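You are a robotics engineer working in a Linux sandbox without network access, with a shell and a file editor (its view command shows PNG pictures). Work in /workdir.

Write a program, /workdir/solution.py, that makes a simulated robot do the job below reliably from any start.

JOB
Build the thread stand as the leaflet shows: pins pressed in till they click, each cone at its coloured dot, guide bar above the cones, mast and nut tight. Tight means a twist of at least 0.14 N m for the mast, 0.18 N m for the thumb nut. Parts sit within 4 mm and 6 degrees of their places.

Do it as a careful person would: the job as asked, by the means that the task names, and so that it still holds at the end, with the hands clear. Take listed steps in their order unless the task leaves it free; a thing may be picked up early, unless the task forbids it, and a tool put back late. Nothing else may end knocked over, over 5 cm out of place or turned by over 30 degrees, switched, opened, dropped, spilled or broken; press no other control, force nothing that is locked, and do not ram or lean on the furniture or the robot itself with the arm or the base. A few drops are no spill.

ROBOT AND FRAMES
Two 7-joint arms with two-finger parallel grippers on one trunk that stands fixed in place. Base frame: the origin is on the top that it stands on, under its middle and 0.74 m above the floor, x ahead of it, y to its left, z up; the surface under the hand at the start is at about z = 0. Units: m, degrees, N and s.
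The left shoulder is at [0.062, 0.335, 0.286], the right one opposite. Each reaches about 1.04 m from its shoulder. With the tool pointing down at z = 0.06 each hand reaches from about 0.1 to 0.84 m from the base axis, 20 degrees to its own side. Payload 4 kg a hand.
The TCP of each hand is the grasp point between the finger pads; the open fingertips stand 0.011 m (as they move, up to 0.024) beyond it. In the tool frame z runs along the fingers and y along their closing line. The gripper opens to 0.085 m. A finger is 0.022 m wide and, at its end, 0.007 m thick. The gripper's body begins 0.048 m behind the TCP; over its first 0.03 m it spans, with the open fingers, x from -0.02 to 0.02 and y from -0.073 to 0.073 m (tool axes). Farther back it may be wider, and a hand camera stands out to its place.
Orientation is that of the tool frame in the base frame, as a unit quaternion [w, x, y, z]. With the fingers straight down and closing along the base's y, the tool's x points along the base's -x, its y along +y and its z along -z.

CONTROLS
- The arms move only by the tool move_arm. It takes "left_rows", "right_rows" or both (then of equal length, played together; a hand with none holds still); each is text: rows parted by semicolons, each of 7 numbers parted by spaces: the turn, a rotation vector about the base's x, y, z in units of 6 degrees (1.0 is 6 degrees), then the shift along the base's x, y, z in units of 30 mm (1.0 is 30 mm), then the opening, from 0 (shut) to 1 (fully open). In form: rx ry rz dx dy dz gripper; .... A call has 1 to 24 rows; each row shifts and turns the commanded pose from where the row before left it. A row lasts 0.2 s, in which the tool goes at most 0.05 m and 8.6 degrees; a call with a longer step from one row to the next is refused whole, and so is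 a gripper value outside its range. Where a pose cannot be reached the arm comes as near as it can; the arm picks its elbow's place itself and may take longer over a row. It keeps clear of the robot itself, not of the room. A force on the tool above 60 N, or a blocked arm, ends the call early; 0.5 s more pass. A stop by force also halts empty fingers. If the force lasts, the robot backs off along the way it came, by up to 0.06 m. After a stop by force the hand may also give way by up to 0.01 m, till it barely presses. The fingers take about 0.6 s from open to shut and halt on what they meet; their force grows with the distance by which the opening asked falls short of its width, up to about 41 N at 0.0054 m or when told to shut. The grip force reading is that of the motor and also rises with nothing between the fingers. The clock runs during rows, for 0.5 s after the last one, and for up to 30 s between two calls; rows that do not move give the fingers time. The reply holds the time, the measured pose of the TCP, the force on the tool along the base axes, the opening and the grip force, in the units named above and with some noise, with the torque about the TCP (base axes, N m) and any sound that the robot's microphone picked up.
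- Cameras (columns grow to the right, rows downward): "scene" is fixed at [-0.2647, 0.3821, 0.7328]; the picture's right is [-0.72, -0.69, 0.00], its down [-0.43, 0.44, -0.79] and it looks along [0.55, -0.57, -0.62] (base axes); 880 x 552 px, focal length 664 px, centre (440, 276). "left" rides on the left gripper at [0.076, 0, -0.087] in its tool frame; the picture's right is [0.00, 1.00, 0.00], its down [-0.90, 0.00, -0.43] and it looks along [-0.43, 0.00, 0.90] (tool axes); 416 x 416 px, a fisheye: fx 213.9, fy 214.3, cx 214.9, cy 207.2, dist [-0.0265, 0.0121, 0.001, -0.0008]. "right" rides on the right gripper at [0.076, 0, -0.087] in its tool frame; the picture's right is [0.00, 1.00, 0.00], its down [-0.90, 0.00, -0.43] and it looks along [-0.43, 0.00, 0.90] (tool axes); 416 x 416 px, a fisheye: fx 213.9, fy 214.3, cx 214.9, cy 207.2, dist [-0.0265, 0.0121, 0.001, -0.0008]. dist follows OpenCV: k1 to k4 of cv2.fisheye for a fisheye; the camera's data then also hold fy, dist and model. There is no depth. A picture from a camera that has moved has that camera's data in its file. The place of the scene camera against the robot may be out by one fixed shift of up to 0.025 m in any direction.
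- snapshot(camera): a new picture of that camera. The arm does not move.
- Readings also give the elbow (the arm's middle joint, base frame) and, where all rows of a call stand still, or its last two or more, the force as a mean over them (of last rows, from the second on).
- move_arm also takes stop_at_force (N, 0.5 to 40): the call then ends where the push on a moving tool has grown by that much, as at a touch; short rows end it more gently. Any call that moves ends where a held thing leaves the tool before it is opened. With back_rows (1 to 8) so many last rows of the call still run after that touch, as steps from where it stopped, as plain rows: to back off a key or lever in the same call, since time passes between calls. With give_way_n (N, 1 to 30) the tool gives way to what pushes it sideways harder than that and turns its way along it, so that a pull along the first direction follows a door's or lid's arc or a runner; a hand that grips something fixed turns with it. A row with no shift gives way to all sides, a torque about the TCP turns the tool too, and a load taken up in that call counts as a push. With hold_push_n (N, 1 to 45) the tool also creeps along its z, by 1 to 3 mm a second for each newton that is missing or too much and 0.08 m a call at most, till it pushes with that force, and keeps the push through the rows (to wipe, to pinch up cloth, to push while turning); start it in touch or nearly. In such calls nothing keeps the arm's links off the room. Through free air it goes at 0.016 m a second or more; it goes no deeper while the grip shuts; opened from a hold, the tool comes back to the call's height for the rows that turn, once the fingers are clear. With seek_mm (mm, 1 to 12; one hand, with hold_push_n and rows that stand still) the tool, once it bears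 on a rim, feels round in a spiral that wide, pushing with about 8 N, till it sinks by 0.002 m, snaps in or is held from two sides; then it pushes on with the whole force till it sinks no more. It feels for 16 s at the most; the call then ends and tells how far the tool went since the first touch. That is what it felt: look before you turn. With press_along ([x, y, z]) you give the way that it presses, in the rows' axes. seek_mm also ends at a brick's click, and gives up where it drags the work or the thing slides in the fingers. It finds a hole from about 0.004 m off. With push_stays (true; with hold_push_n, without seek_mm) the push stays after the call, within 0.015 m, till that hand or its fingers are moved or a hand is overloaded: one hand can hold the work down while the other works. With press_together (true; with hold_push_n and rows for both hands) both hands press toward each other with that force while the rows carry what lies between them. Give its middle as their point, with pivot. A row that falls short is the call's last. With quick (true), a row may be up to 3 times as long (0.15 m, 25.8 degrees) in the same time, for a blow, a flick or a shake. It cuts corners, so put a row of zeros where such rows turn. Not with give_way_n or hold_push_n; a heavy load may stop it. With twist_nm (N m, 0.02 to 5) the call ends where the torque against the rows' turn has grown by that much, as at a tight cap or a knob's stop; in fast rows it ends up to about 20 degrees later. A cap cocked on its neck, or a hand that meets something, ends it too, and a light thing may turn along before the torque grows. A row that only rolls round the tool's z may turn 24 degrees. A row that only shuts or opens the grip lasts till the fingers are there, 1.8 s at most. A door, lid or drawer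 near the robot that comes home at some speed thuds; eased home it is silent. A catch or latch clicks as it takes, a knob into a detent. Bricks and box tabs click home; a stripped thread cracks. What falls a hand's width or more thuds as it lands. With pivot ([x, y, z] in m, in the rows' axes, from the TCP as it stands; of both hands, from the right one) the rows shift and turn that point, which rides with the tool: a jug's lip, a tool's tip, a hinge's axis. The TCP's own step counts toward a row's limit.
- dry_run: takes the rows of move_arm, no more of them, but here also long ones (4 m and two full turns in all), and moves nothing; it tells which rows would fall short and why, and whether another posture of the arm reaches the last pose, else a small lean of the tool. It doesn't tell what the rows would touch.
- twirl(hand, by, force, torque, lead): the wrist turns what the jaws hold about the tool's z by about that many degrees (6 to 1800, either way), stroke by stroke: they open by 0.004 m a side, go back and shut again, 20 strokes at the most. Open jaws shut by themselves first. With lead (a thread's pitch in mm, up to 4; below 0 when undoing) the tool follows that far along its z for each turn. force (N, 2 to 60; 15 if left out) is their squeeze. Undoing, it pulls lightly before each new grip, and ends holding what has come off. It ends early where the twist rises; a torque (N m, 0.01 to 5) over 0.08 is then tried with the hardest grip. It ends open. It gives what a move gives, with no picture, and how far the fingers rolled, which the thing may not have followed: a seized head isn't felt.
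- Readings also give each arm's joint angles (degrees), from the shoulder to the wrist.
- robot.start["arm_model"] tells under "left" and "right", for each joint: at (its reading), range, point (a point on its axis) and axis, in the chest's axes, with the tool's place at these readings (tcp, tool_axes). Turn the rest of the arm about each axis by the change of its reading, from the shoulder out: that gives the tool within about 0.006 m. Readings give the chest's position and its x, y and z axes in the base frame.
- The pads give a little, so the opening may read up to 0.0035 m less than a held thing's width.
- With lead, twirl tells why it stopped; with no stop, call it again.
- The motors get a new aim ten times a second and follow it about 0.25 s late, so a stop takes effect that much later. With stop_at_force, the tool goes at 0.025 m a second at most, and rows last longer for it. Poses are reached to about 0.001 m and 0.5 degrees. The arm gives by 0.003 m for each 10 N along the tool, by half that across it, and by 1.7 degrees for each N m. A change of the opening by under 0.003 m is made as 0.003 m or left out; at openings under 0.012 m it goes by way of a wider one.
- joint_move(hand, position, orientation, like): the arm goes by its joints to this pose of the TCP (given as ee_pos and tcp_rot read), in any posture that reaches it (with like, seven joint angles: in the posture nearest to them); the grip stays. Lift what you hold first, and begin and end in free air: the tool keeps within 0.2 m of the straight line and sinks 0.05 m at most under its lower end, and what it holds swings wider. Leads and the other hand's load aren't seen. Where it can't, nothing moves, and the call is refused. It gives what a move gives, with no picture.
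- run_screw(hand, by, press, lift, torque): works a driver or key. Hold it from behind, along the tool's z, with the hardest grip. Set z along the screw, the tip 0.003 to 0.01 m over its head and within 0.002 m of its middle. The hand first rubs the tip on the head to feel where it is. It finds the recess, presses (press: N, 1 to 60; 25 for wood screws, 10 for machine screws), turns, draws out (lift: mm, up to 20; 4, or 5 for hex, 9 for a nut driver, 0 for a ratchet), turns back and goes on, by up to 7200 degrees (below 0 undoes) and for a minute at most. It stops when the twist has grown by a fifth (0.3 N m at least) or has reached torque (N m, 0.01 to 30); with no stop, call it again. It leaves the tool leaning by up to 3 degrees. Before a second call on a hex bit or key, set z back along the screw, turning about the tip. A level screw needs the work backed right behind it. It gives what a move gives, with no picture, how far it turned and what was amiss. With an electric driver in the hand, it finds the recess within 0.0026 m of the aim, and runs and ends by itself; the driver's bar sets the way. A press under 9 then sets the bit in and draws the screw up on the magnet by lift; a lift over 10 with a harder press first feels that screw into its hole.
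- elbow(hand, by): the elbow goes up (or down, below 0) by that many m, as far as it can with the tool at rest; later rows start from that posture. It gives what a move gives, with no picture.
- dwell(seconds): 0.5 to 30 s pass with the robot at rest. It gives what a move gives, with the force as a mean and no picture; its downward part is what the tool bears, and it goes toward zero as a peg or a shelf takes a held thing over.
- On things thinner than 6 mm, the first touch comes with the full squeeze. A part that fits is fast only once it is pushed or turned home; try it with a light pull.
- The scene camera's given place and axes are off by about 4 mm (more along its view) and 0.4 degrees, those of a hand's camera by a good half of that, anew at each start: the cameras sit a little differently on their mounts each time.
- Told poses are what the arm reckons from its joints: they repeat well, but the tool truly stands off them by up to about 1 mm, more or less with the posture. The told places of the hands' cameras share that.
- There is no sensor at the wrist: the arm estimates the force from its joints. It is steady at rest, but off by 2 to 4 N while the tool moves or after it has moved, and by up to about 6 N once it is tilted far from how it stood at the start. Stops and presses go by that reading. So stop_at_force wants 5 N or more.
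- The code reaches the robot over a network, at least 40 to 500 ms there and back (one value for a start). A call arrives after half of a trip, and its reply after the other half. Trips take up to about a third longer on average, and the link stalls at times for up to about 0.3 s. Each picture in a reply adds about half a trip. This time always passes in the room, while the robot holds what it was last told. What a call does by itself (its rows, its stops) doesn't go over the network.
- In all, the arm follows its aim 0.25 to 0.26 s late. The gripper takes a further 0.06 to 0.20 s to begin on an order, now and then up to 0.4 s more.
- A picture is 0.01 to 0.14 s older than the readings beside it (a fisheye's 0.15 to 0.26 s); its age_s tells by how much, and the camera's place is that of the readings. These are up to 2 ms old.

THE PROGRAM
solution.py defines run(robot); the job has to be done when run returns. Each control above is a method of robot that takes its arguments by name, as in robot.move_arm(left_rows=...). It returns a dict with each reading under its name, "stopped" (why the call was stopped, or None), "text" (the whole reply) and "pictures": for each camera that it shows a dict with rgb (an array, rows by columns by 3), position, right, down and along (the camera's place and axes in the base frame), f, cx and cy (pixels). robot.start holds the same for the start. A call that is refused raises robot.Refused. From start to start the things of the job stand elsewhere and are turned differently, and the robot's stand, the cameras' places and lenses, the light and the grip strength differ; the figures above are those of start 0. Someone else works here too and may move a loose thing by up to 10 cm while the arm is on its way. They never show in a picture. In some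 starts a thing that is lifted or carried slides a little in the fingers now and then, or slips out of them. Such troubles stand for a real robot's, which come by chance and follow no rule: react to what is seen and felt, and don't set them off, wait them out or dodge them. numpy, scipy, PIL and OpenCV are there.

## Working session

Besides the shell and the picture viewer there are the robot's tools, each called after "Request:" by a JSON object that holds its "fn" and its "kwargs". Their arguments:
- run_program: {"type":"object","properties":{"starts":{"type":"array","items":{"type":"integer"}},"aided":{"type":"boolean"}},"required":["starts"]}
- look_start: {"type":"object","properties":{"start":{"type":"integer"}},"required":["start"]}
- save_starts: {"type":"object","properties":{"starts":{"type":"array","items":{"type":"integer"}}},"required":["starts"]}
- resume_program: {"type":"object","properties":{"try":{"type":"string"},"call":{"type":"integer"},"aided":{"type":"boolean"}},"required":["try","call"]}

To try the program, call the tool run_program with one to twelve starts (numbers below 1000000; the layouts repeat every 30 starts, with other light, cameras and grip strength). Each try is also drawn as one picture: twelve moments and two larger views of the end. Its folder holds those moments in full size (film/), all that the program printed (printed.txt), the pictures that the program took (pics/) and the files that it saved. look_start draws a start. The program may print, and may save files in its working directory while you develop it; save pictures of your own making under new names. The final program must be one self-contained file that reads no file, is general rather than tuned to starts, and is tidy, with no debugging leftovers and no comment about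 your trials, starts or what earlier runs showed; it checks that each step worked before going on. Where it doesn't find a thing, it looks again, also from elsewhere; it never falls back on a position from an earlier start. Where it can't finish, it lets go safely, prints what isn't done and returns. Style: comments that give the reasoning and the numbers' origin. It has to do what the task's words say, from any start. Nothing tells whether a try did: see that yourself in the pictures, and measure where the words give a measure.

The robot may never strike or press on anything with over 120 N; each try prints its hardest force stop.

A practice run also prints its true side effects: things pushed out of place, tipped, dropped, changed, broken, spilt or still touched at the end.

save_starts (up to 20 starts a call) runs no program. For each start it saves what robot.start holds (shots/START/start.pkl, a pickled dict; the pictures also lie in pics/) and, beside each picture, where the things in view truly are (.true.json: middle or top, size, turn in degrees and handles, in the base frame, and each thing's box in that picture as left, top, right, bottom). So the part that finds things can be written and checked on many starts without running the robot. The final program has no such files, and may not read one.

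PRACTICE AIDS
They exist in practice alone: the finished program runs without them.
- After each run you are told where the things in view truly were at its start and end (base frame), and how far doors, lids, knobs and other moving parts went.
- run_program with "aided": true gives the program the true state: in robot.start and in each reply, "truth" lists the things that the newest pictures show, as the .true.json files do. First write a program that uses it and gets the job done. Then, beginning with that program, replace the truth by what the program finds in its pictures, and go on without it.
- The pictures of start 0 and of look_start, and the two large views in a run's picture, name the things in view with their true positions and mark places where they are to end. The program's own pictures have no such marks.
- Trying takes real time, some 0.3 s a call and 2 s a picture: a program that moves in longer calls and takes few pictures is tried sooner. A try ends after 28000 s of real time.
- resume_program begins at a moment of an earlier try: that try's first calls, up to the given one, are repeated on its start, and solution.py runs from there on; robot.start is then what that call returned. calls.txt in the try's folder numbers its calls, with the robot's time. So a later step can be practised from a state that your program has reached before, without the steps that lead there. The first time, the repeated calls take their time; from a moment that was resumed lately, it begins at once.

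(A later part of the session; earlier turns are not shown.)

```bash
cd /workdir && cat src/a_head.py src/b_geom.py src/b2_parts.py
```

```text
"""Builds the thread stand in the leaflet's order: mast, pins, seats, cones, caps, bar, nut.

Everything is found with the two hand cameras, which are first calibrated on the base's dots.
Lengths are in metres, angles in degrees, forces in newtons.
"""
import itertools
import re
from collections import Counter
from contextlib import suppress
from dataclasses import dataclass, field
from functools import cached_property, reduce

import cv2
import numpy as np
from scipy.optimize import least_squares
from scipy.spatial.transform import Rotation

UP = np.array([0.0, 0.0, 1.0])
LEVEL = np.array([1.0, 1.0, 0.0])      # takes the height out of a vector
HANDS = ('left', 'right')


class Trouble(Exception):
    """A step did not work; the caller looks again and retries, or gives up."""

    def __init__(self, reason, lost=None):
        super().__init__(reason)
        self.lost = lost      # a part that is now missing, where it was last known to be


class NoWay(Trouble):
    """An arm has no clear way to its goal; it stands in free air."""
# ---------------------------------------------------------------- geometry

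def turn(axis, degrees):
    """Rotation matrices about 'x', 'y' or 'z' for an angle or an array of angles."""
    angle = np.radians(np.asarray(degrees, float))
    i, j = {'x': (1, 2), 'y': (2, 0), 'z': (0, 1)}[axis]
    out = np.zeros(angle.shape + (3, 3)) + np.eye(3)
    out[..., i, i] = out[..., j, j] = np.cos(angle)
    out[..., j, i] = np.sin(angle)
    out[..., i, j] = -np.sin(angle)
    return out


def wrap(degrees, period=360.0):
    return (degrees + period / 2) % period - period / 2


def norm(vectors):
    return np.linalg.norm(vectors, axis=-1)


def unit(vectors):
    return vectors / np.maximum(norm(vectors), 1e-12)[..., None]


def frame_along(axis):
    """Some frame whose z is the given direction."""
    z = unit(np.asarray(axis, float))
    x = unit(np.cross([0, 1, 0] if abs(z[1]) < 0.9 else [1, 0, 0], z))
    return np.column_stack([x, np.cross(z, x), z])


def tool_frame(yaw, tilt=0.0):
    """Fingers down, camera toward -x; then leant by tilt (camera on top) and turned by yaw."""
    return turn('z', yaw) @ turn('y', tilt) @ np.diag([-1.0, 1.0, -1.0])


@dataclass
class Solid:
    """An obstacle: a box, or a cylinder about its frame's z."""
    centre: np.ndarray
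    half: tuple
    frame: np.ndarray
    round: bool = False

    def distance(self, points):
        local = np.abs((points - self.centre) @ self.frame)
        if self.round:
            over = np.stack([np.hypot(local[..., 0], local[..., 1]), local[..., 2]], -1)
        else:
            over = local
        over = over - self.half
        return norm(np.maximum(over, 0)) + np.minimum(over.max(-1), 0)


def box(centre, half, frame=np.eye(3)):
    return Solid(np.asarray(centre, float), tuple(half), frame)


def rod(start, end, radius):
    start, end = np.asarray(start, float), np.asarray(end, float)
    return Solid((start + end) / 2, (radius, norm(end - start) / 2), frame_along(end - start), True)


def clearance(centres, radii, solids):
    """Least gap between sets of balls (centres: ... x balls x 3) and the solids, up to 0.1 m."""
    gap = np.full(centres.shape[:-2], 0.1)
    low, high = centres.reshape(-1, 3).min(0), centres.reshape(-1, 3).max(0)
    for solid in solids:
        apart = norm(solid.centre - np.clip(solid.centre, low, high))
        if apart < norm(solid.half) + radii.max() + 0.1:
            gap = np.minimum(gap, (solid.distance(centres) - radii).min(-1))
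    return gap


# ---------------------------------------------------------------- the robot's shape

# Link lengths and joint ranges as robot.start['arm_model'] gives them. The links' small sideways
# offsets are left out, which costs up to 15 mm: good enough to choose postures and to keep the
# arm's links clear, while the hand's own clearance is always worked out from its exact pose.
SIDE = {'left': 1, 'right': -1}
UPPER_ARM, FOREARM, WRIST_TO_TCP = 0.4208, 0.3143, 0.3095
JOINT_LOW = np.array([-175, -126, -175, 2, -175, -117, -175.0])
JOINT_HIGH = np.array([175, 126, 175, 145, 175, 117, 175.0])
FULL_OPENING = 0.085
FINGER_HALF_WIDTH = 0.011


def shoulder(hand):
    return np.array([0.06, 0.33 * SIDE[hand], 0.2858])


def forward(hand, joints):
    """Elbow, wrist, TCP and tool frame for joint angles (... x 7)."""
    q = np.moveaxis(np.asarray(joints, float), -1, 0)
    side = SIDE[hand]
    frame = turn('z', -side * q[0]) @ turn('y', q[1])
    elbow = shoulder(hand) + UPPER_ARM * frame[..., 2]
    frame = frame @ turn('z', side * q[2]) @ turn('y', q[3])
    wrist = elbow + FOREARM * frame[..., 2]
    frame = frame @ turn('z', side * q[4]) @ turn('y', q[5]) @ turn('z', side * q[6] + 180)
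    return elbow, wrist, wrist + WRIST_TO_TCP * frame[..., 2], frame


def split_zyz(frame, flip):
    """Angles a, b, c with frame = Rz(a) Ry(b) Rz(c); flip picks the solution with b < 0."""
    first = np.degrees(np.arctan2(frame[..., 1, 2], frame[..., 0, 2]))
    bend = np.degrees(np.arccos(np.clip(frame[..., 2, 2], -1, 1)))
    last = np.degrees(np.arctan2(frame[..., 2, 1], -frame[..., 2, 0]))
    return wrap(first + 180 * flip), np.where(flip, -bend, bend), wrap(last + 180 * flip)


def inverse(hand, tcp, frame, swivel=0.0, flip=False):
    """Joint angles for TCP poses, with the elbow swung by swivel out of its highest place.

    Beyond reach the elbow comes out straight, which lies outside its range.
    """
    reach = tcp - WRIST_TO_TCP * frame[..., 2] - shoulder(hand)
    length = np.clip(norm(reach), 0.15, UPPER_ARM + FOREARM - 1e-5)[..., None]
    along = unit(reach)
    foot = (UPPER_ARM ** 2 - FOREARM ** 2 + length ** 2) / (2 * length)
    rise = unit(UP - along * along[..., 2:])
    swivel = np.radians(swivel)[..., None]
    rise = np.cos(swivel) * rise + np.sin(swivel) * np.cross(along, rise)
    upper = unit(along * foot + rise * np.sqrt(UPPER_ARM ** 2 - foot ** 2))
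    fore = unit(along * length - upper * UPPER_ARM)
    hinge = unit(np.cross(upper, fore))
    first = np.stack([np.cross(hinge, upper), hinge, upper], -1)
    a1, q2, a3 = split_zyz(first, first[..., 2, 0] > 0)
    q4 = np.degrees(np.arccos(np.clip((upper * fore).sum(-1), -1, 1)))
    rest = np.swapaxes(first @ turn('y', q4), -1, -2) @ frame @ turn('z', 180)
    a5, q6, a7 = split_zyz(rest, flip)
    side = SIDE[hand]
    return np.stack(np.broadcast_arrays(-side * a1, q2, side * a3, q4, side * a5, q6, side * a7), -1)


def joint_margin(joints):
    return np.minimum(joints - JOINT_LOW, JOINT_HIGH - joints).min(-1)


def fingertip(width):
    """How far the fingertips stand beyond the TCP: they swing on links 57 mm long."""
    return np.sqrt(0.05715 ** 2 - (width / 2 - 0.0052) ** 2) - 0.0323


def hand_balls(width, closing_to=None):
    """Balls (x, y, z, radius; tool frame) that cover the gripper, its cameras and the wrist.

    The outline is measured in pictures of the gripper, in mm.
    """
    y, z = 500 * width, 1000 * fingertip(width if closing_to is None else closing_to)
    finger = [(x, y + 3.5, z - 4, 4) for x in (-7.5, 0, 7.5)]
    finger += [(x, y + r - 1, z - back, r) for x in (-5, 5) for back, r in ((14, 6), (25, 7))]
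    finger += [(0, y + 11, z - 37, 12), (0, y + 18, z - 51, 14)]
    finger += [(x, 30 + 0.5 * y, -57, 15) for x in (-5, 5)]
    finger += [(x, 44 + 0.3 * y, -80, 16) for x in (-5, 5)]
    finger += [(0, 13, -68, 21), (-41, 7, -101, 16), (-41, 7, -114, 16), (55, 28, -153, 24)]
    balls = finger + [(x, -side, back, r) for x, side, back, r in finger]
    balls += [(0, 0, -112, 38), (0, 0, -135, 39), (82, 0, -100, 21), (52, 0, -115, 14)]
    balls += [(55, 0, -153, 24)] + [(0, 0, -back, 46) for back in (170, 205, 240, 275)]
    return np.array(balls) / 1000


def placed(balls, tcp, frame):
    """Centres of tool-frame balls at the given poses."""
    return tcp[..., None, :] + balls[:, :3] @ np.swapaxes(frame, -1, -2)


def link_balls(hand, joints):
    """Balls along the forearm and the outer half of the upper arm; 60 mm covers the housings."""
    elbow, wrist = (point[..., None, :] for point in forward(hand, joints)[:2])
    upper = shoulder(hand) + np.linspace(0.45, 1, 5)[:, None] * (elbow - shoulder(hand))
    fore = elbow + np.linspace(0.2, 1, 5)[:, None] * (wrist - elbow)
    return np.concatenate([upper, fore], -2), np.full(10, 0.06)


def arm_solids(hand, joints):
    """An arm as an obstacle for the other one."""
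    elbow, wrist, tcp, _ = forward(hand, joints)
    return [rod(shoulder(hand), elbow, 0.07), rod(elbow, wrist, 0.07), rod(wrist, tcp, 0.1)]


def trunk_solids():
    """The two arms' pedestals and the camera post between them, as the pictures show them."""
    solids = [rod([0, 0, 0], [0, 0, 0.08], 0.052), rod([0, 0, 0], [0, 0, 0.15], 0.035),
              box([-0.01, 0, 0.14], (0.085, 0.03, 0.018)),
              rod([0.01, 0, 0.15], [-0.25, 0, 0.9], 0.03)]
    for hand in HANDS:
        x, y, z = shoulder(hand)
        solids += [rod([x, y, 0], [x, y, z], 0.05), box([x - 0.05, y, 0.04], (0.03, 0.04, 0.04)),
                   rod([x, y, z - 0.05], [x, y, z + 0.06], 0.072)]
    return solids


def trunk_balls():
    """The same, roughly, as balls: for what they hide from a camera."""
    balls = [(0, 0, 0.03, 0.05), (0, 0, 0.08, 0.04)] + [(x, 0, 0.14, 0.028) for x in (-0.06, -0.02, 0.02, 0.05)]
    return balls + [(*shoulder(hand)[:2], z, 0.046) for hand in HANDS for z in np.arange(0.03, 0.32, 0.04)]
# ---------------------------------------------------------------- the kit
# All sizes were measured in the hand cameras' pictures or felt with the fingers.

BASE_HALF = (0.155, 0.0425)
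BASE_TOP = 0.016
SOCKETS = (-0.122, -0.052, 0.052, 0.122)      # along the base
SOCKET_TOP = 0.027
DOT_SIDE = -0.032                             # each socket's dot lies this far across the base
PIN_SPACING = 0.05                            # in the block that the pins come in
BLOCK_TOP = 0.025
PIN_FOOT, MAST_FOOT = 0.005, 0.012            # heights at which they stand in their holders
LEAFLET_HALF = 0.215
CONE_COLOURS = ('red', 'yellow', 'green', 'blue')


@dataclass(frozen=True)
class Kind:
    name: str
    paint: tuple     # names in COLOURS; a cone has its thread's
    body: tuple      # stacked cylinders: (radius, lower end, upper end) from the part's foot
    rims: tuple      # circles that show as edges: (radius, height)
    width: float     # where it is gripped
    low: float       # the fingertips stay this far above its foot
    mid: float       # the height on its axis that lies on the pads' middle line
    leans: tuple     # of the tool as it fits the part, the best first
    entry: float     # height of its foot above the table where it meets its pin, stud or socket
    rest: float      # where it comes to bear, before any pressing or screwing
    home: float      # and where it ends
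    falls: tuple = ()    # tilts at which its shape lets it lie
    holds: tuple = ()    # heights on its axis at which a fallen one is gripped, the best first

    @property
    def height(self):
        return self.body[-1][2]


LEANS = (0, 12, -12, 24, -24, 36, -36)
STEEL_PAINT = ('wood', 'white', 'grey')      # it passes for any of these; its tint tells more
MAST = Kind('mast', paint=STEEL_PAINT,
            body=((0.009, 0, 0.012), (0.006, 0.012, 0.124), (0.0125, 0.124, 0.15), (0.003, 0.15, 0.172)),
            rims=((0.0125, 0.15),), width=0.025, low=0.128, mid=0.14, leans=LEANS[:5],
            entry=0.030, rest=0.020, home=BASE_TOP, falls=(88.4,), holds=(0.1, 0.08))
PIN = Kind('pin', paint=STEEL_PAINT, body=((0.004, 0, 0.096),),
           rims=((0.0037, 0.0955),), width=0.008, low=0.066, mid=0.083, leans=LEANS,
           entry=0.028, rest=0.021, home=BASE_TOP, falls=(90,), holds=(0.07, 0.05))
# A seat goes 96 mm down its pin, which passes the palm only if the tool leans by 27 degrees or more.
SEAT = Kind('seat', paint=('white', 'grey'), body=((0.024, 0, 0.013),),
            rims=((0.0235, 0.013), (0.009, 0.013)), width=0.047, low=0.003, mid=0.016, leans=(36, 43, 30, 50),
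            entry=0.112, rest=BASE_TOP, home=BASE_TOP)
# The thread tapers from 21 to 16 mm of radius, between a white foot and a white top.
CONE = Kind('cone', paint=(),
            body=((0.021, 0, 0.004), (0.02, 0.004, 0.017), (0.019, 0.017, 0.03), (0.018, 0.03, 0.043),
                  (0.0167, 0.043, 0.055), (0.013, 0.055, 0.062)),
            rims=((0.013, 0.062), (0.0047, 0.062)), width=0.038, low=0.03, mid=0.046, leans=LEANS,
            entry=0.112, rest=0.029, home=0.029, falls=(95, 180), holds=(0.036, 0.026, 0.046))
CAP = Kind('cap', paint=('black', 'grey'), body=((0.016, 0, 0.0025), (0.012, 0.0025, 0.005), (0.0088, 0.005, 0.016)),
           rims=((0.016, 0.003), (0.0085, 0.016), (0.0043, 0.016)), width=0.017, low=0.0065, mid=0.016, leans=LEANS,
           entry=0.112, rest=0.091, home=0.091, falls=(117, 180), holds=(0.0012,))
BAR = Kind('bar', paint=('black', 'grey'), body=((0.009, 0, 0.012),),
           rims=((0.0035, 0.012),), width=0.018, low=0.003, mid=0.014, leans=(0, 12, 24),
           entry=0.188, rest=0.166, home=0.166)
NUT = Kind('nut', paint=('yellow',), body=((0.0135, 0, 0.016),),
           rims=((0.0135, 0.016), (0.003, 0.016)), width=0.027, low=0.004, mid=0.014, leans=(0,),
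           entry=0.188, rest=0.184, home=0.178, falls=(90,), holds=(0.008,))
STEEL = (MAST, PIN)
BAR_HALF = (0.138, 0.009, 0.006)


@dataclass(eq=False)
class Part:
    kind: Kind
    foot: np.ndarray
    frame: np.ndarray = field(default_factory=lambda: np.eye(3))
    colour: str = ''

    def at(self, point):
        return self.foot + point @ self.frame.T

    @property
    def paint(self):
        return self.kind.paint or (self.colour,)

    @property
    def middle(self):
        return self.at(UP * self.kind.height / 2)

    @property
    def yaw(self):
        """Of the bar's length, or of the way that a fallen part's top points."""
        return np.degrees(np.arctan2(-self.frame[0, 1], self.frame[1, 1]))

    @property
    def tilt(self):
        return np.degrees(np.arccos(np.clip(self.frame[2, 2], -1, 1)))

    @property
    def fallen(self):
        return self.tilt > 10

    @property
    def span(self):
        """The heights of its lowest and its highest point."""
        heights = [self.at(UP * end)[2] + side * radius * norm(self.frame[:2, 2])
                   for radius, *ends in self.kind.body for end in ends for side in (-1, 1)]
        return min(heights), max(heights)

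    def carried(self, origin, frame=np.eye(3)):
        """The same part in the frame that this origin and frame are given in."""
        return Part(self.kind, origin + frame @ self.foot, frame @ self.frame, self.colour)

    def posed(self, middle, tilt, yaw):
        frame = turn('z', yaw) @ turn('y', tilt)
        return Part(self.kind, middle - frame[:, 2] * self.kind.height / 2, frame, self.colour)

    def resting(self, spot, tilt, yaw):
        """The same part on the table, with its middle above the spot."""
        part = self.posed(spot, tilt, yaw)
        return part.carried(-part.span[0] * UP)

    def solids(self):
        if self.kind is BAR:
            return [box(self.middle, BAR_HALF, self.frame)]
        return [rod(self.at(UP * low), self.at(UP * high), radius) for radius, low, high in self.kind.body]

    def balls(self):
        """Balls (x, y, z, radius) that fill out the part."""
        if self.kind is BAR:
            balls = np.array([(x, 0, 0.006, 0.01) for x in np.linspace(-0.13, 0.13, 15)])
        else:
            balls = np.array([(0, 0, z, radius) for radius, low, high in self.kind.body
                              for z in np.linspace(low, high, int((high - low) / 0.015) + 3)[1:-1]])
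        return np.column_stack([self.at(balls[:, :3]), balls[:, 3]])


@dataclass
class Base:
    middle: np.ndarray
    yaw: float

    def at(self, along, across=0.0, height=0.0):
        return self.middle + turn('z', self.yaw) @ [along, across, height]

    def solids(self):
        plate = box(self.at(0, 0, BASE_TOP / 2), (*BASE_HALF, BASE_TOP / 2), turn('z', self.yaw))
        sockets = [rod(self.at(along), self.at(along, 0, SOCKET_TOP), 0.008) for along in SOCKETS]
        return [plate, rod(self.at(0), self.at(0, 0, MAST.entry), 0.003)] + sockets


@dataclass(frozen=True)
class Step:
    """A part and its place along the base."""
    kind: Kind
    along: float = 0.0
    colour: str = ''

    def __str__(self):
        where = f' at socket {SOCKETS.index(self.along) + 1}' if self.along else ''
        return f'{self.colour} {self.kind.name}{where}'.strip()

    def part(self, base, height=None):
        foot = base.at(self.along, 0, self.kind.home if height is None else height)
        return Part(self.kind, foot, turn('z', base.yaw), self.colour)


def under_leaflet(leaflet):
    edge, frame = leaflet[0], turn('z', leaflet[1])
    return box(edge + frame @ [0.1, 0, 0], (0.1, LEAFLET_HALF, 0.1), frame)


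def furniture(leaflet):
    """The leaflet, which leans back by 31 degrees; and, less sure, the carton beside it and the wall."""
    edge, frame = leaflet[0], turn('z', leaflet[1])
    sheet = box(edge + frame @ [0.08, 0, 0.133], (0.004, LEAFLET_HALF + 0.01, 0.157), frame @ turn('y', 31))
    carton = box(edge + frame @ [0.09, -LEAFLET_HALF - 0.2, 0.045], (0.09, 0.17, 0.045), frame)
    return sheet, [carton, box([edge[0] + 0.29, 0, 1], (0.1, 2, 1))]


def holders(parts):
    """The wooden plate under the mast and the block under the pins; both stay when the parts are gone."""
    solids = [rod(part.foot - MAST_FOOT * UP, part.foot, 0.04) for part in parts if part.kind is MAST]
    pins = [part.foot * LEVEL for part in parts if part.kind is PIN]
    if len(pins) > 1:
        first, last = max(itertools.combinations(pins, 2), key=lambda ends: norm(ends[0] - ends[1]))
        yaw = np.degrees(np.arctan2(*(last - first)[1::-1]))
        solids.append(box((first + last) / 2, (norm(last - first) / 2 + 0.028, 0.022, BLOCK_TOP), turn('z', yaw)))
    return solids
```

```bash
cd /workdir && cat src/c_view.py src/d_fit.py
```

```text
# ---------------------------------------------------------------- pictures

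# Colours as log ratios to the table's wood, which takes out light and colour cast:
# (green, red over green, blue over green). Measured on the parts in the hand cameras' pictures.
COLOURS = {'wood': (0, 0, 0), 'white': (0.55, -0.21, 0.26), 'grey': (0, -0.18, 0.22),
           'black': (-0.9, -0.19, 0.22), 'purple': (-0.2, 0.04, 0.6), 'red': (-1.1, 0.8, -0.05),
           'yellow': (-0.3, 0.08, -0.9), 'green': (-0.6, -0.53, -0.3), 'blue': (-0.9, -0.37, 0.62)}
CAMERA_IN_TOOL = np.array([0.076, 0, -0.087])
LENS_CIRCLE = 228        # pixels from the centre; beyond it the fisheye's picture is black


def sample(image, pixels):
    """Interpolated values of an image at pixels of any shape."""
    flat = pixels.reshape(-1, 2).astype(np.float32)
    rows = np.resize(flat, (len(flat) // 1000 + 1, 1000, 2))    # remap wants a map under 32768 wide
    values = cv2.remap(image, rows, None, cv2.INTER_LINEAR)
    return values.reshape((-1,) + image.shape[2:])[:len(flat)].reshape(pixels.shape[:-1] + image.shape[2:])


def table_grid(low, high, step):
    """Points at z = 0, in rows along x and columns along y."""
    x, y = np.meshgrid(np.arange(low[0], high[0], step), np.arange(low[1], high[1], step), indexing='ij')
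    return np.stack([x, y, np.zeros_like(x)], -1)


class Camera:
    """What is learnt about a hand's camera: how it sits on its mount, and how it shows the wood."""

    def __init__(self):
        self.mount = np.zeros(6)
        self.wood = None

    @property
    def poor(self):
        """Whether its colour cast is so strong that a channel clips or drowns in the grain."""
        return self.wood is not None and self.wood.max() > 4 * self.wood.min()

    def learn_wood(self, views):
        self.wood = np.median(np.concatenate([view.table_pixels() for view in views]), 0).astype(float)
        # Where a channel clips on the wood, its level follows from the gripper's neutral palm.
        palm = np.mean([view.rgb[375:405, 180:250] for view in views], (0, 1, 2))
        _, red, blue = COLOURS['black']
        from_palm = self.wood[1] * palm / palm[1] * np.exp([-red, 0, -blue])
        self.wood = np.where(self.wood > 245, np.maximum(from_palm, self.wood), self.wood)


class View:
    """One picture of a hand's fisheye camera, with the pose and opening of that hand."""

    def __init__(self, camera, picture, tcp, tool, width):
        self.camera, self.rgb = camera, picture['rgb']
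        self.tcp, self.tool, self.width = tcp, tool, width
        self.focal = np.array([picture['f'], picture['fy']])
        self.middle = np.array([picture['cx'], picture['cy']])
        self.dist = np.asarray(picture['dist'])
        self.told_place = np.asarray(picture['position'], float)
        axes = np.column_stack([picture['right'], picture['down'], picture['along']])
        self.told_axes = Rotation.from_matrix(axes).as_matrix()
        self.set_mount(camera.mount)

    def set_mount(self, mount):
        """Corrects the told camera pose by a shift and a rotation vector in the camera's axes."""
        self.place = self.told_place + self.told_axes @ mount[:3]
        self.axes = self.told_axes @ Rotation.from_rotvec(mount[3:]).as_matrix()

    def stretch(self, angle):
        square, k = angle * angle, self.dist
        return 1 + square * (k[0] + square * (k[1] + square * (k[2] + square * k[3])))

    def project(self, points):
        local = (points - self.place) @ self.axes
        off_axis = np.maximum(np.hypot(local[..., 0], local[..., 1]), 1e-9)
        angle = np.minimum(np.arctan2(off_axis, local[..., 2]), 1.5)
        scale = angle * self.stretch(angle) / off_axis
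        return local[..., :2] * scale[..., None] * self.focal + self.middle

    def ray(self, pixels):
        flat = (np.asarray(pixels, float) - self.middle) / self.focal
        angle = radius = np.maximum(norm(flat), 1e-9)
        for _ in range(4):
            angle = radius / self.stretch(angle)
        sideways = flat * (np.sin(angle) / radius)[..., None]
        return np.concatenate([sideways, np.cos(angle)[..., None]], -1) @ self.axes.T

    @property
    def pixels(self):
        return np.dstack(np.meshgrid(np.arange(self.rgb.shape[1]), np.arange(self.rgb.shape[0])))

    @cached_property
    def free_depth(self):
        """For each pixel, how far its ray goes before it meets the robot; 0 outside the lens."""
        pixels = self.pixels
        rays = self.ray(pixels)
        balls = hand_balls(self.width)
        balls = balls[balls[:, 2] > -0.09]
        balls[:, :3] = placed(balls, self.tcp, self.tool)
        depth = np.full(pixels.shape[:2], 9.0, np.float32)
        for *centre, radius in [*balls, *trunk_balls()]:
            centre = centre - self.place
            along = rays @ centre
            chord = (radius + 0.0015) ** 2 - (centre @ centre - along ** 2)
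            hit = (chord > 0) & (along > 0)
            depth[hit] = np.minimum(depth[hit], along[hit] - np.sqrt(chord[hit]))
        depth[norm(pixels - self.middle) > LENS_CIRCLE] = 0
        depth[:3] = depth[-3:] = depth[:, :3] = depth[:, -3:] = 0
        return depth

    def shows(self, points):
        return sample(self.free_depth, self.project(points)) > norm(points - self.place)

    def table_pixels(self):
        """Pixels of the table in front of the robot, most of which are bare wood."""
        points = table_grid((0.08, -0.45), (0.45, 0.25), 0.01)
        return sample(self.rgb, self.project(points[self.shows(points)]))

    @cached_property
    def colours(self):
        """For each name in COLOURS, how likely each pixel has that colour."""
        image = cv2.GaussianBlur(self.rgb.astype(np.float32), (0, 0), 0.7) + 1
        logs, grain = np.log(image), (1.5 / image[..., ::2]) ** 2
        costs = []
        for name, (light, red, blue) in COLOURS.items():
            plain = np.float32(np.log(self.camera.wood + 1) + light + [red, 0, blue])
            brighter = logs[..., 1] - plain[1]
            brighter[(image[..., 1] > 250) & (brighter < 0)] = 0
            # Shadow darkens a pixel but keeps its tint, as far as no channel is clipped.
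            error = logs - np.minimum(plain + brighter[..., None], np.float32(np.log(256)))
            shadow = {'wood': 0.6, 'white': 0.25, 'grey': 0.25}.get(name, 0.45)
            variance = np.float32(0.07 + 0.2 * np.hypot(red, blue)) ** 2 + grain
            tint = (error[..., ::2] - error[..., 1:2]) ** 2 / variance + np.log(variance)
            costs.append((brighter / np.where(brighter > 0, 0.25, shadow)) ** 2 + tint.sum(-1))
        odds = np.exp((np.min(costs, 0) - costs) / 2)
        return dict(zip(COLOURS, (odds / odds.sum(0)).astype(np.float32)))

    @cached_property
    def tint(self):
        """How much bluer than the wood each pixel is: about 0.16 on steel, 0 on wood, its shadows and holes."""
        red, green, blue = cv2.split(cv2.GaussianBlur(self.rgb / self.camera.wood, (0, 0), 0.7).astype(np.float32))
        # Where red clips, green has to stand in for it, with half the difference.
        warm, gain = (green, 2) if self.camera.wood[0] > 245 else (red, 1)
        return gain * (blue - warm) / (blue + warm + 0.5)

    def paint(self, part):
        """How much each pixel looks like this part."""
        paint = sum(self.colours[name] for name in part.paint)
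        return paint * np.clip(self.tint / 0.16, 0, 1) if part.kind in STEEL else paint

    @cached_property
    def slopes(self):
        """Each channel's gradient along the columns and the rows, in units of the wood's brightness."""
        image = cv2.GaussianBlur(self.rgb / self.camera.wood, (0, 0), 0.8).astype(np.float32)
        return [cv2.Sobel(image, -1, *order, ksize=1, scale=0.5) for order in ((1, 0), (0, 1))]
# ---------------------------------------------------------------- fitting edges

EDGE_POINTS = 8          # points to an edge


def circle_edges(radius, centre, arcs=4):
    """A level circle as arcs; an edge is an array of points x (place, direction) x 3."""
    angle = (np.arange(arcs * EDGE_POINTS) + 0.5) * 2 * np.pi / (arcs * EDGE_POINTS)
    cos, sin, zero = np.cos(angle), np.sin(angle), 0 * angle
    places = centre + radius * np.column_stack([cos, sin, zero])
    return np.stack([places, np.column_stack([-sin, cos, zero])], 1).reshape(arcs, EDGE_POINTS, 2, 3)


def line_edges(start, end, pieces=1):
    start, end = np.asarray(start, float), np.asarray(end, float)
    share = (np.arange(pieces * EDGE_POINTS)[:, None] + 0.5) / (pieces * EDGE_POINTS)
    places = start + share * (end - start)
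    return np.stack([places, unit(end - start) + 0 * places], 1).reshape(pieces, EDGE_POINTS, 2, 3)


def moved_edges(edges, origin, frame):
    edges = edges @ frame.T
    edges[:, :, 0] += origin
    return edges


def edge_scorer(view, edges, hidden=False):
    """A function that rates how well the picture has these edges at other places.

    An edge counts by the mean colour step across it, whatever its sign. The square root keeps one
    strong edge from outweighing the rest. It takes the edges' points as (trials x edges x points x 3).
    """
    points, directions = edges[:, :, 0], edges[:, :, 1]
    along = unit(view.project(points + 1e-4 * directions) - view.project(points))
    weight = (view.shows(points) & ~hidden) / EDGE_POINTS
    across = [(along[..., 1] * weight)[..., None], (-along[..., 0] * weight)[..., None]]

    def score(trials):
        pixels = view.project(trials)
        step = sum(sample(slope, pixels) * normal for slope, normal in zip(view.slopes, across))
        return np.sqrt(norm(step.sum(-2)) * weight.sum(-1)).sum(-1) / max(weight.sum(), 1)
    return score


def climb(score, spans, steps):
    """The best offsets within +-spans on a grid of these steps, refined to a ninth of a step."""
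    spans, steps = np.asarray(spans, float), np.asarray(steps, float)
    best = np.zeros(len(spans))
    for _ in range(3):
        axes = [np.arange(-count, count + 1) * step for count, step in zip(np.round(spans / steps), steps)]
        trials = best + np.stack(np.meshgrid(*axes), -1).reshape(-1, len(spans))
        scores = np.concatenate([score(part) for part in np.array_split(trials, len(trials) // 500 + 1)])
        best = trials[scores.argmax()]
        spans, steps = np.where(spans > 0, steps * 2 / 3, 0), steps / 3
    return best, scores.max()


def hidden_by(view, edges, solids):
    """Which of the edges' points lie behind one of the solids."""
    points = edges[:, :, 0, None]
    sight = unit(view.place - points)
    hidden = np.zeros(edges.shape[:2], bool)
    for solid in solids:
        # Each line of sight is probed every 2 mm where it passes the solid.
        size = norm(solid.half)
        along = ((solid.centre - points) * sight).sum(-1) + np.arange(-size, size, 0.002)
        hidden |= ((solid.distance(points + sight * along[..., None]) < -0.0005) & (along > 0.002)).any(-1)
    return hidden


def fit_level(views, edges_in, middle, span, twist=0.0, solids=()):
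    """The level shift and the turn about middle that best lay the edges_in(view) onto the views.

    Returns these and their score. Edges behind the solids do not count, and of two places that fit
    about equally well the nearer one wins.
    """
    models = [edges_in(view) for view in views]
    scorers = [edge_scorer(view, edges, hidden_by(view, edges, solids)) for view, edges in zip(views, models)]
    pixel = min(norm(middle - view.place) / view.focal[0] for view in views)
    reach = max(norm(edges[:, :, 0] - middle).max() for edges in models)

    def score(trials):
        frames = np.swapaxes(turn('z', trials[:, 2]), 1, 2)[:, None]
        middles = (middle + trials * LEVEL)[:, None, None]
        return np.mean([scorer((edges[:, :, 0] - middle) @ frames + middles) for scorer, edges in zip(scorers, models)],
                       0) - 0.03 * norm(trials / [span, span, twist or 1]) ** 2
    found, best = climb(score, [span, span, twist], [pixel, pixel, np.degrees(pixel / reach)])
    note(views, models, middle, found, best, solids)  # dev
    return found * LEVEL, found[2], best


def part_edges(view, part):
    """A part's rims, and the outlines of its long cylinders as this camera sees them."""
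    edges = [circle_edges(radius, height * UP) for radius, height in part.kind.rims]
    if part.kind is BAR:
        corners = np.array([[1, 1, 2], [-1, 1, 2], [-1, -1, 2], [1, -1, 2]]) * BAR_HALF
        edges += [circle_edges(0.0025, [along, 0, BAR.height], 2) for along in SOCKETS]
        edges += [line_edges(corners[i - 1], corners[i], 4 if i % 2 else 1) for i in range(4)]
    if part.kind in (MAST, PIN):
        side = unit(np.cross(UP, (view.place - part.foot) @ part.frame))
        edges += [line_edges(sign * radius * side + max(low, 0.025) * UP, sign * radius * side + high * UP,
                             1 + int((high - low) / 0.04))
                  for radius, low, high in part.kind.body if high > 0.025 for sign in (-1, 1)]
    return moved_edges(np.concatenate(edges), part.foot, part.frame)


def pin_top_contrast(view, tops):
    """How much a grey disc of a pin's width stands out at each of these places."""
    def ring(radius):
        return sample(view.tint, view.project(tops[..., None, :] + circle_edges(radius, 0, 2)[:, :, 0].reshape(-1, 3)))
    return ((ring(0.0015) + ring(0.003)) / 2 - ring(0.0055)).mean(-1)


def fit_part(view, part, span, solids=()):
    """The part where the view shows it, within span of where it is thought to be; and the score."""
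    if part.kind is PIN:
        # The block's empty holes have stronger edges than a pin's top, but not its tint.
        top = part.at(UP * PIN.height)
        shift, _ = climb(lambda trials: pin_top_contrast(view, top + trials), [span, span, 0], [0.0007] * 3)
        part, span = Part(PIN, part.foot + shift, part.frame), 0.0015
    shift, twist, score = fit_level([view], lambda view: part_edges(view, part), part.at(UP * part.kind.height),
                                    span, 2.0 if part.kind is BAR else 0.0, [*part.solids(), *solids])
    return Part(part.kind, part.foot + shift, turn('z', twist) @ part.frame, part.colour), score


# ---------------------------------------------------------------- fitting silhouettes

def silhouette(view, part, corner, size):
    """Where a square window of the picture would show the part's paint."""
    if part.kind is BAR:
        pieces = [(np.array(list(itertools.product((-1, 1), (-1, 1), (0, 2)))) * BAR_HALF, True)]
    elif part.kind in STEEL and not part.fallen:      # its sides mirror the table
        pieces = [(circle_edges(radius, height * UP)[:, :, 0].reshape(-1, 3), True) for radius, height in part.kind.rims]
    else:
        # From the far end to the near one, so that a cone's white foot and top cover its thread.
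        eye = (view.place - part.foot) @ part.frame[:, 2]
        pieces = [(np.concatenate([circle_edges(radius, end * UP, 2)[:, :, 0] for end in (low, high)]).reshape(-1, 3),
                   part.kind is not CONE or 0 < low < high < CONE.height)
                  for radius, low, high in sorted(part.kind.body, key=lambda piece: -abs(np.mean(piece[1:]) - eye))]
    mask = np.zeros((3 * size, 3 * size), np.uint8)
    for points, painted in pieces:
        pixels = 3 * (view.project(part.at(points)) - corner) + 1
        cv2.fillConvexPoly(mask, cv2.convexHull(np.round(pixels).astype(np.int32)), int(painted))
    return cv2.resize(np.float32(mask), (size, size), interpolation=cv2.INTER_AREA)


def painted_share(view, part):
    """How much of the place where the part should be has its paint; 0 if the view does not show it."""
    mask = silhouette(view, part, 0, len(view.rgb)) * (view.free_depth > norm(part.middle - view.place))
    return (mask * view.paint(part)).sum() / (mask.sum() + 20)


def paint_beside(view, part, others, leaflet):
    """The part's paint in the view, without that which the leaflet and other parts account for."""
    rays = view.ray(view.pixels)
    on_table = view.place - view.place[2] * rays / np.minimum(rays[..., 2:], -0.01)
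    known = np.float32(under_leaflet(leaflet).distance(on_table) < 0)
    for other in others:
        if other.paint == part.paint:
            known = np.maximum(known, silhouette(view, other, 0, len(known)))
    return view.paint(part) * (1 - cv2.dilate(known, np.ones((5, 5), np.uint8)))


def fit_silhouette(paints, part, spans):
    """The score and the part at its best shift: the paint just inside its outline, less that outside."""
    matches = {}
    for view, paint in paints.items():
        radius = np.hypot(part.kind.height / 2, max(piece[0] for piece in part.kind.body))
        half = int(1.2 * view.focal[0] * radius / norm(part.middle - view.place)) + 8
        mask = silhouette(view, part, view.project(part.middle) - half, 2 * half + 1)
        band = mask - cv2.GaussianBlur(mask, (0, 0), 3)
        matches[view] = cv2.filter2D(paint, -1, 2 * band / (np.abs(band).sum() + 1e-6))
    middle, lowest = part.middle, part.span[0]

    def score(shifts):
        return (np.mean([sample(match, view.project(middle + shifts)) for view, match in matches.items()], 0)
                - (lowest + shifts[:, 2] < -0.001))
    shift, best = climb(score, spans, [0.002, 0.002, 0.004])
    return best, part.carried(shift)


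def fit_pose(paints, part):
    """The score and the pose, upright or fallen, in which each view's paint shows this part near its place."""
    def best_of(parts, span, rise=0.0):
        return max((fit_silhouette(paints, part, [span, span, rise]) for part in parts), key=lambda fit: fit[0])

    fits = []
    for tilt in (0, *part.kind.falls):
        thin = part.kind in STEEL and tilt > 0
        yaws = np.arange(0, 360, 6 if thin else 15) if tilt % 180 else [0]
        nudges = np.linspace(-1, 1, 5) if tilt % 180 else [0]
        poses, span = [part.resting(part.middle, tilt, yaw) for yaw in yaws], 0.012 + part.kind.height / 8
        # It may also have come to rest on something, up to 50 mm high; a thin one also aslant.
        flat, perched = best_of(poses, span), best_of(poses, span, 0.05)
        for width in (12, 4, 1.5):
            seen = flat[1]
            flat = best_of([part.resting(seen.middle, tilt, seen.yaw + width * nudge) for nudge in nudges], 0.004)
            seen = perched[1]
            perched = best_of([part.posed(seen.middle, seen.tilt + 3 * width * steeper, seen.yaw + width * nudge)
                               for steeper in (nudges if thin else [0]) for nudge in nudges], 0.004, 0.008)
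        score, seen = perched
        if part.kind is PIN and seen.tilt > 90:      # its ends are alike
            seen = part.posed(seen.middle, 180 - seen.tilt, seen.yaw + 180)
        # Most parts end on the table: another pose has to be clearly higher and fit clearly better.
        fits.append((score, seen) if score > flat[0] + 0.03 and seen.middle[2] > flat[1].middle[2] + 0.005 else flat)
    if part.kind in STEEL:      # upright, it shows only a small grey disc, and those are many
        fits[0] = (0.8 * fits[0][0], fits[0][1])
    dbg('pose', part.kind.name, [(round(p.tilt), round(p.yaw), round(p.span[0] * 1000), round(float(s), 2)) for s, p in fits])  # dev
    return max(fits, key=lambda fit: fit[0])


# ---------------------------------------------------------------- calibrating a camera

def ring_edges(view, centre, half_width):
    """Both sides of a bright ring of 6.2 mm radius; blur keeps them at least 1.2 pixels from its middle."""
    half_width = max(half_width, 1.2 * norm(centre - view.place) / view.focal[0])
    return np.concatenate([circle_edges(0.0062 + side * half_width, centre, 2) for side in (-1, 1)])


def dot_edges(view, centre):
    return ring_edges(view, centre, 0.0009)


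def socket_edges(view, centre):
    return ring_edges(view, centre, 0.002)


def fit_base(views, base, span, parts, solids=()):
    """The base where the views show it, by its marks, its outline and the parts on it; and the score."""
    corners = [base.at(x * BASE_HALF[0], y * BASE_HALF[1], BASE_TOP) for x, y in ((1, 1), (-1, 1), (-1, -1), (1, -1))]
    outline = [line_edges(corners[i - 1], corners[i], 3 if i % 2 else 2) for i in range(4)]

    def edges_in(view):
        return np.concatenate(outline + [dot_edges(view, base.at(along, DOT_SIDE, BASE_TOP)) for along in SOCKETS]
                              + [socket_edges(view, base.at(along, 0, SOCKET_TOP)) for along in SOCKETS]
                              + [part_edges(view, part) for part in parts if part.kind not in (PIN, BAR)])
    solids = [*solids, *(solid for part in parts for solid in part.solids())]
    shift, twist, score = fit_level(views, edges_in, base.middle, span, np.degrees(span / BASE_HALF[0]), solids)
    return Base(base.middle + shift, base.yaw + twist), score


def calibrate(camera, stations, base):
    """Finds the camera's mount from the base's dots and sockets; returns the base as it then sees it.

    A station is a list of views that differ only by the last joint's roll, so they share the
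    arm's own small error of up to 1 mm, which is solved for alongside.
    """
    marks = [(dot_edges, (along, DOT_SIDE, BASE_TOP)) for along in SOCKETS]
    marks += [(socket_edges, (along, 0, SOCKET_TOP)) for along in SOCKETS]
    sightings = []
    for number, views in enumerate(stations):
        for view in views:
            seen = [(edges(view, base.at(*mark)), mark) for edges, mark in marks]
            seen = [(edges, mark) for edges, mark in seen if view.shows(edges[:, :, 0]).all()
                    and norm(base.at(*mark) - view.place) < 0.45]
            if len(seen) < 3:
                continue
            # The whole pattern is laid on first, so that no mark is taken for its neighbour.
            common = fit_level([view], lambda _: np.concatenate([edges for edges, _ in seen]), base.middle, 0.012)[0]
            for edges, mark in seen:
                edges = moved_edges(edges, common, np.eye(3))
                shift, _, score = fit_level([view], lambda _: edges, base.at(*mark), 0.003)
                if score > 0.25:
                    sightings.append((number, view, mark, view.project(base.at(*mark) + common + shift)))
    if len(sightings) < 20:
        raise Trouble("too few of the base's marks are in view to calibrate the camera")

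    def residuals(unknowns):
        mount, errors = unknowns[:6], unknowns[9:].reshape(-1, 6)
        trial = Base(np.append(unknowns[6:8], 0), unknowns[8])
        for view in itertools.chain(*stations):
            view.set_mount(mount)
        misses = []
        for number, view, mark, pixel in sightings:
            point = trial.at(*mark)
            point = point + errors[number, :3] + np.cross(errors[number, 3:], point - view.tcp)
            misses.append((view.project(point) - pixel) / 0.2)
        # The priors are the errors' stated sizes: 2.5 mm and 0.3 degrees for the mount.
        priors = [mount / np.repeat([0.0025, 0.005], 3), (errors / np.repeat([5e-4, 1e-3], 3)).ravel()]
        return np.concatenate(misses + priors)
    start = np.r_[camera.mount, base.middle[:2], base.yaw, np.zeros(6 * len(stations))]
    fit = least_squares(residuals, start, loss='soft_l1', x_scale='jac', ftol=1e-4)
    misses = norm(residuals(fit.x)[:2 * len(sightings)].reshape(-1, 2)) * 0.2
    dbg('calib', len(sightings), 'miss', np.percentile(misses, [50, 90, 100]).round(2), 'mount', (fit.x[:3] * 1000).round(2), np.degrees(fit.x[3:6]).round(2), 'base', fit.x[6:9], 'err', (fit.x[9:].reshape(-1, 6)[:2] * 1000).round(1).tolist())  # dev
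    if np.median(misses) > 0.7:
        raise Trouble('the views of the base do not agree with each other')
    camera.mount = fit.x[:6]
    return Base(np.append(fit.x[6:8], 0), fit.x[8])
```

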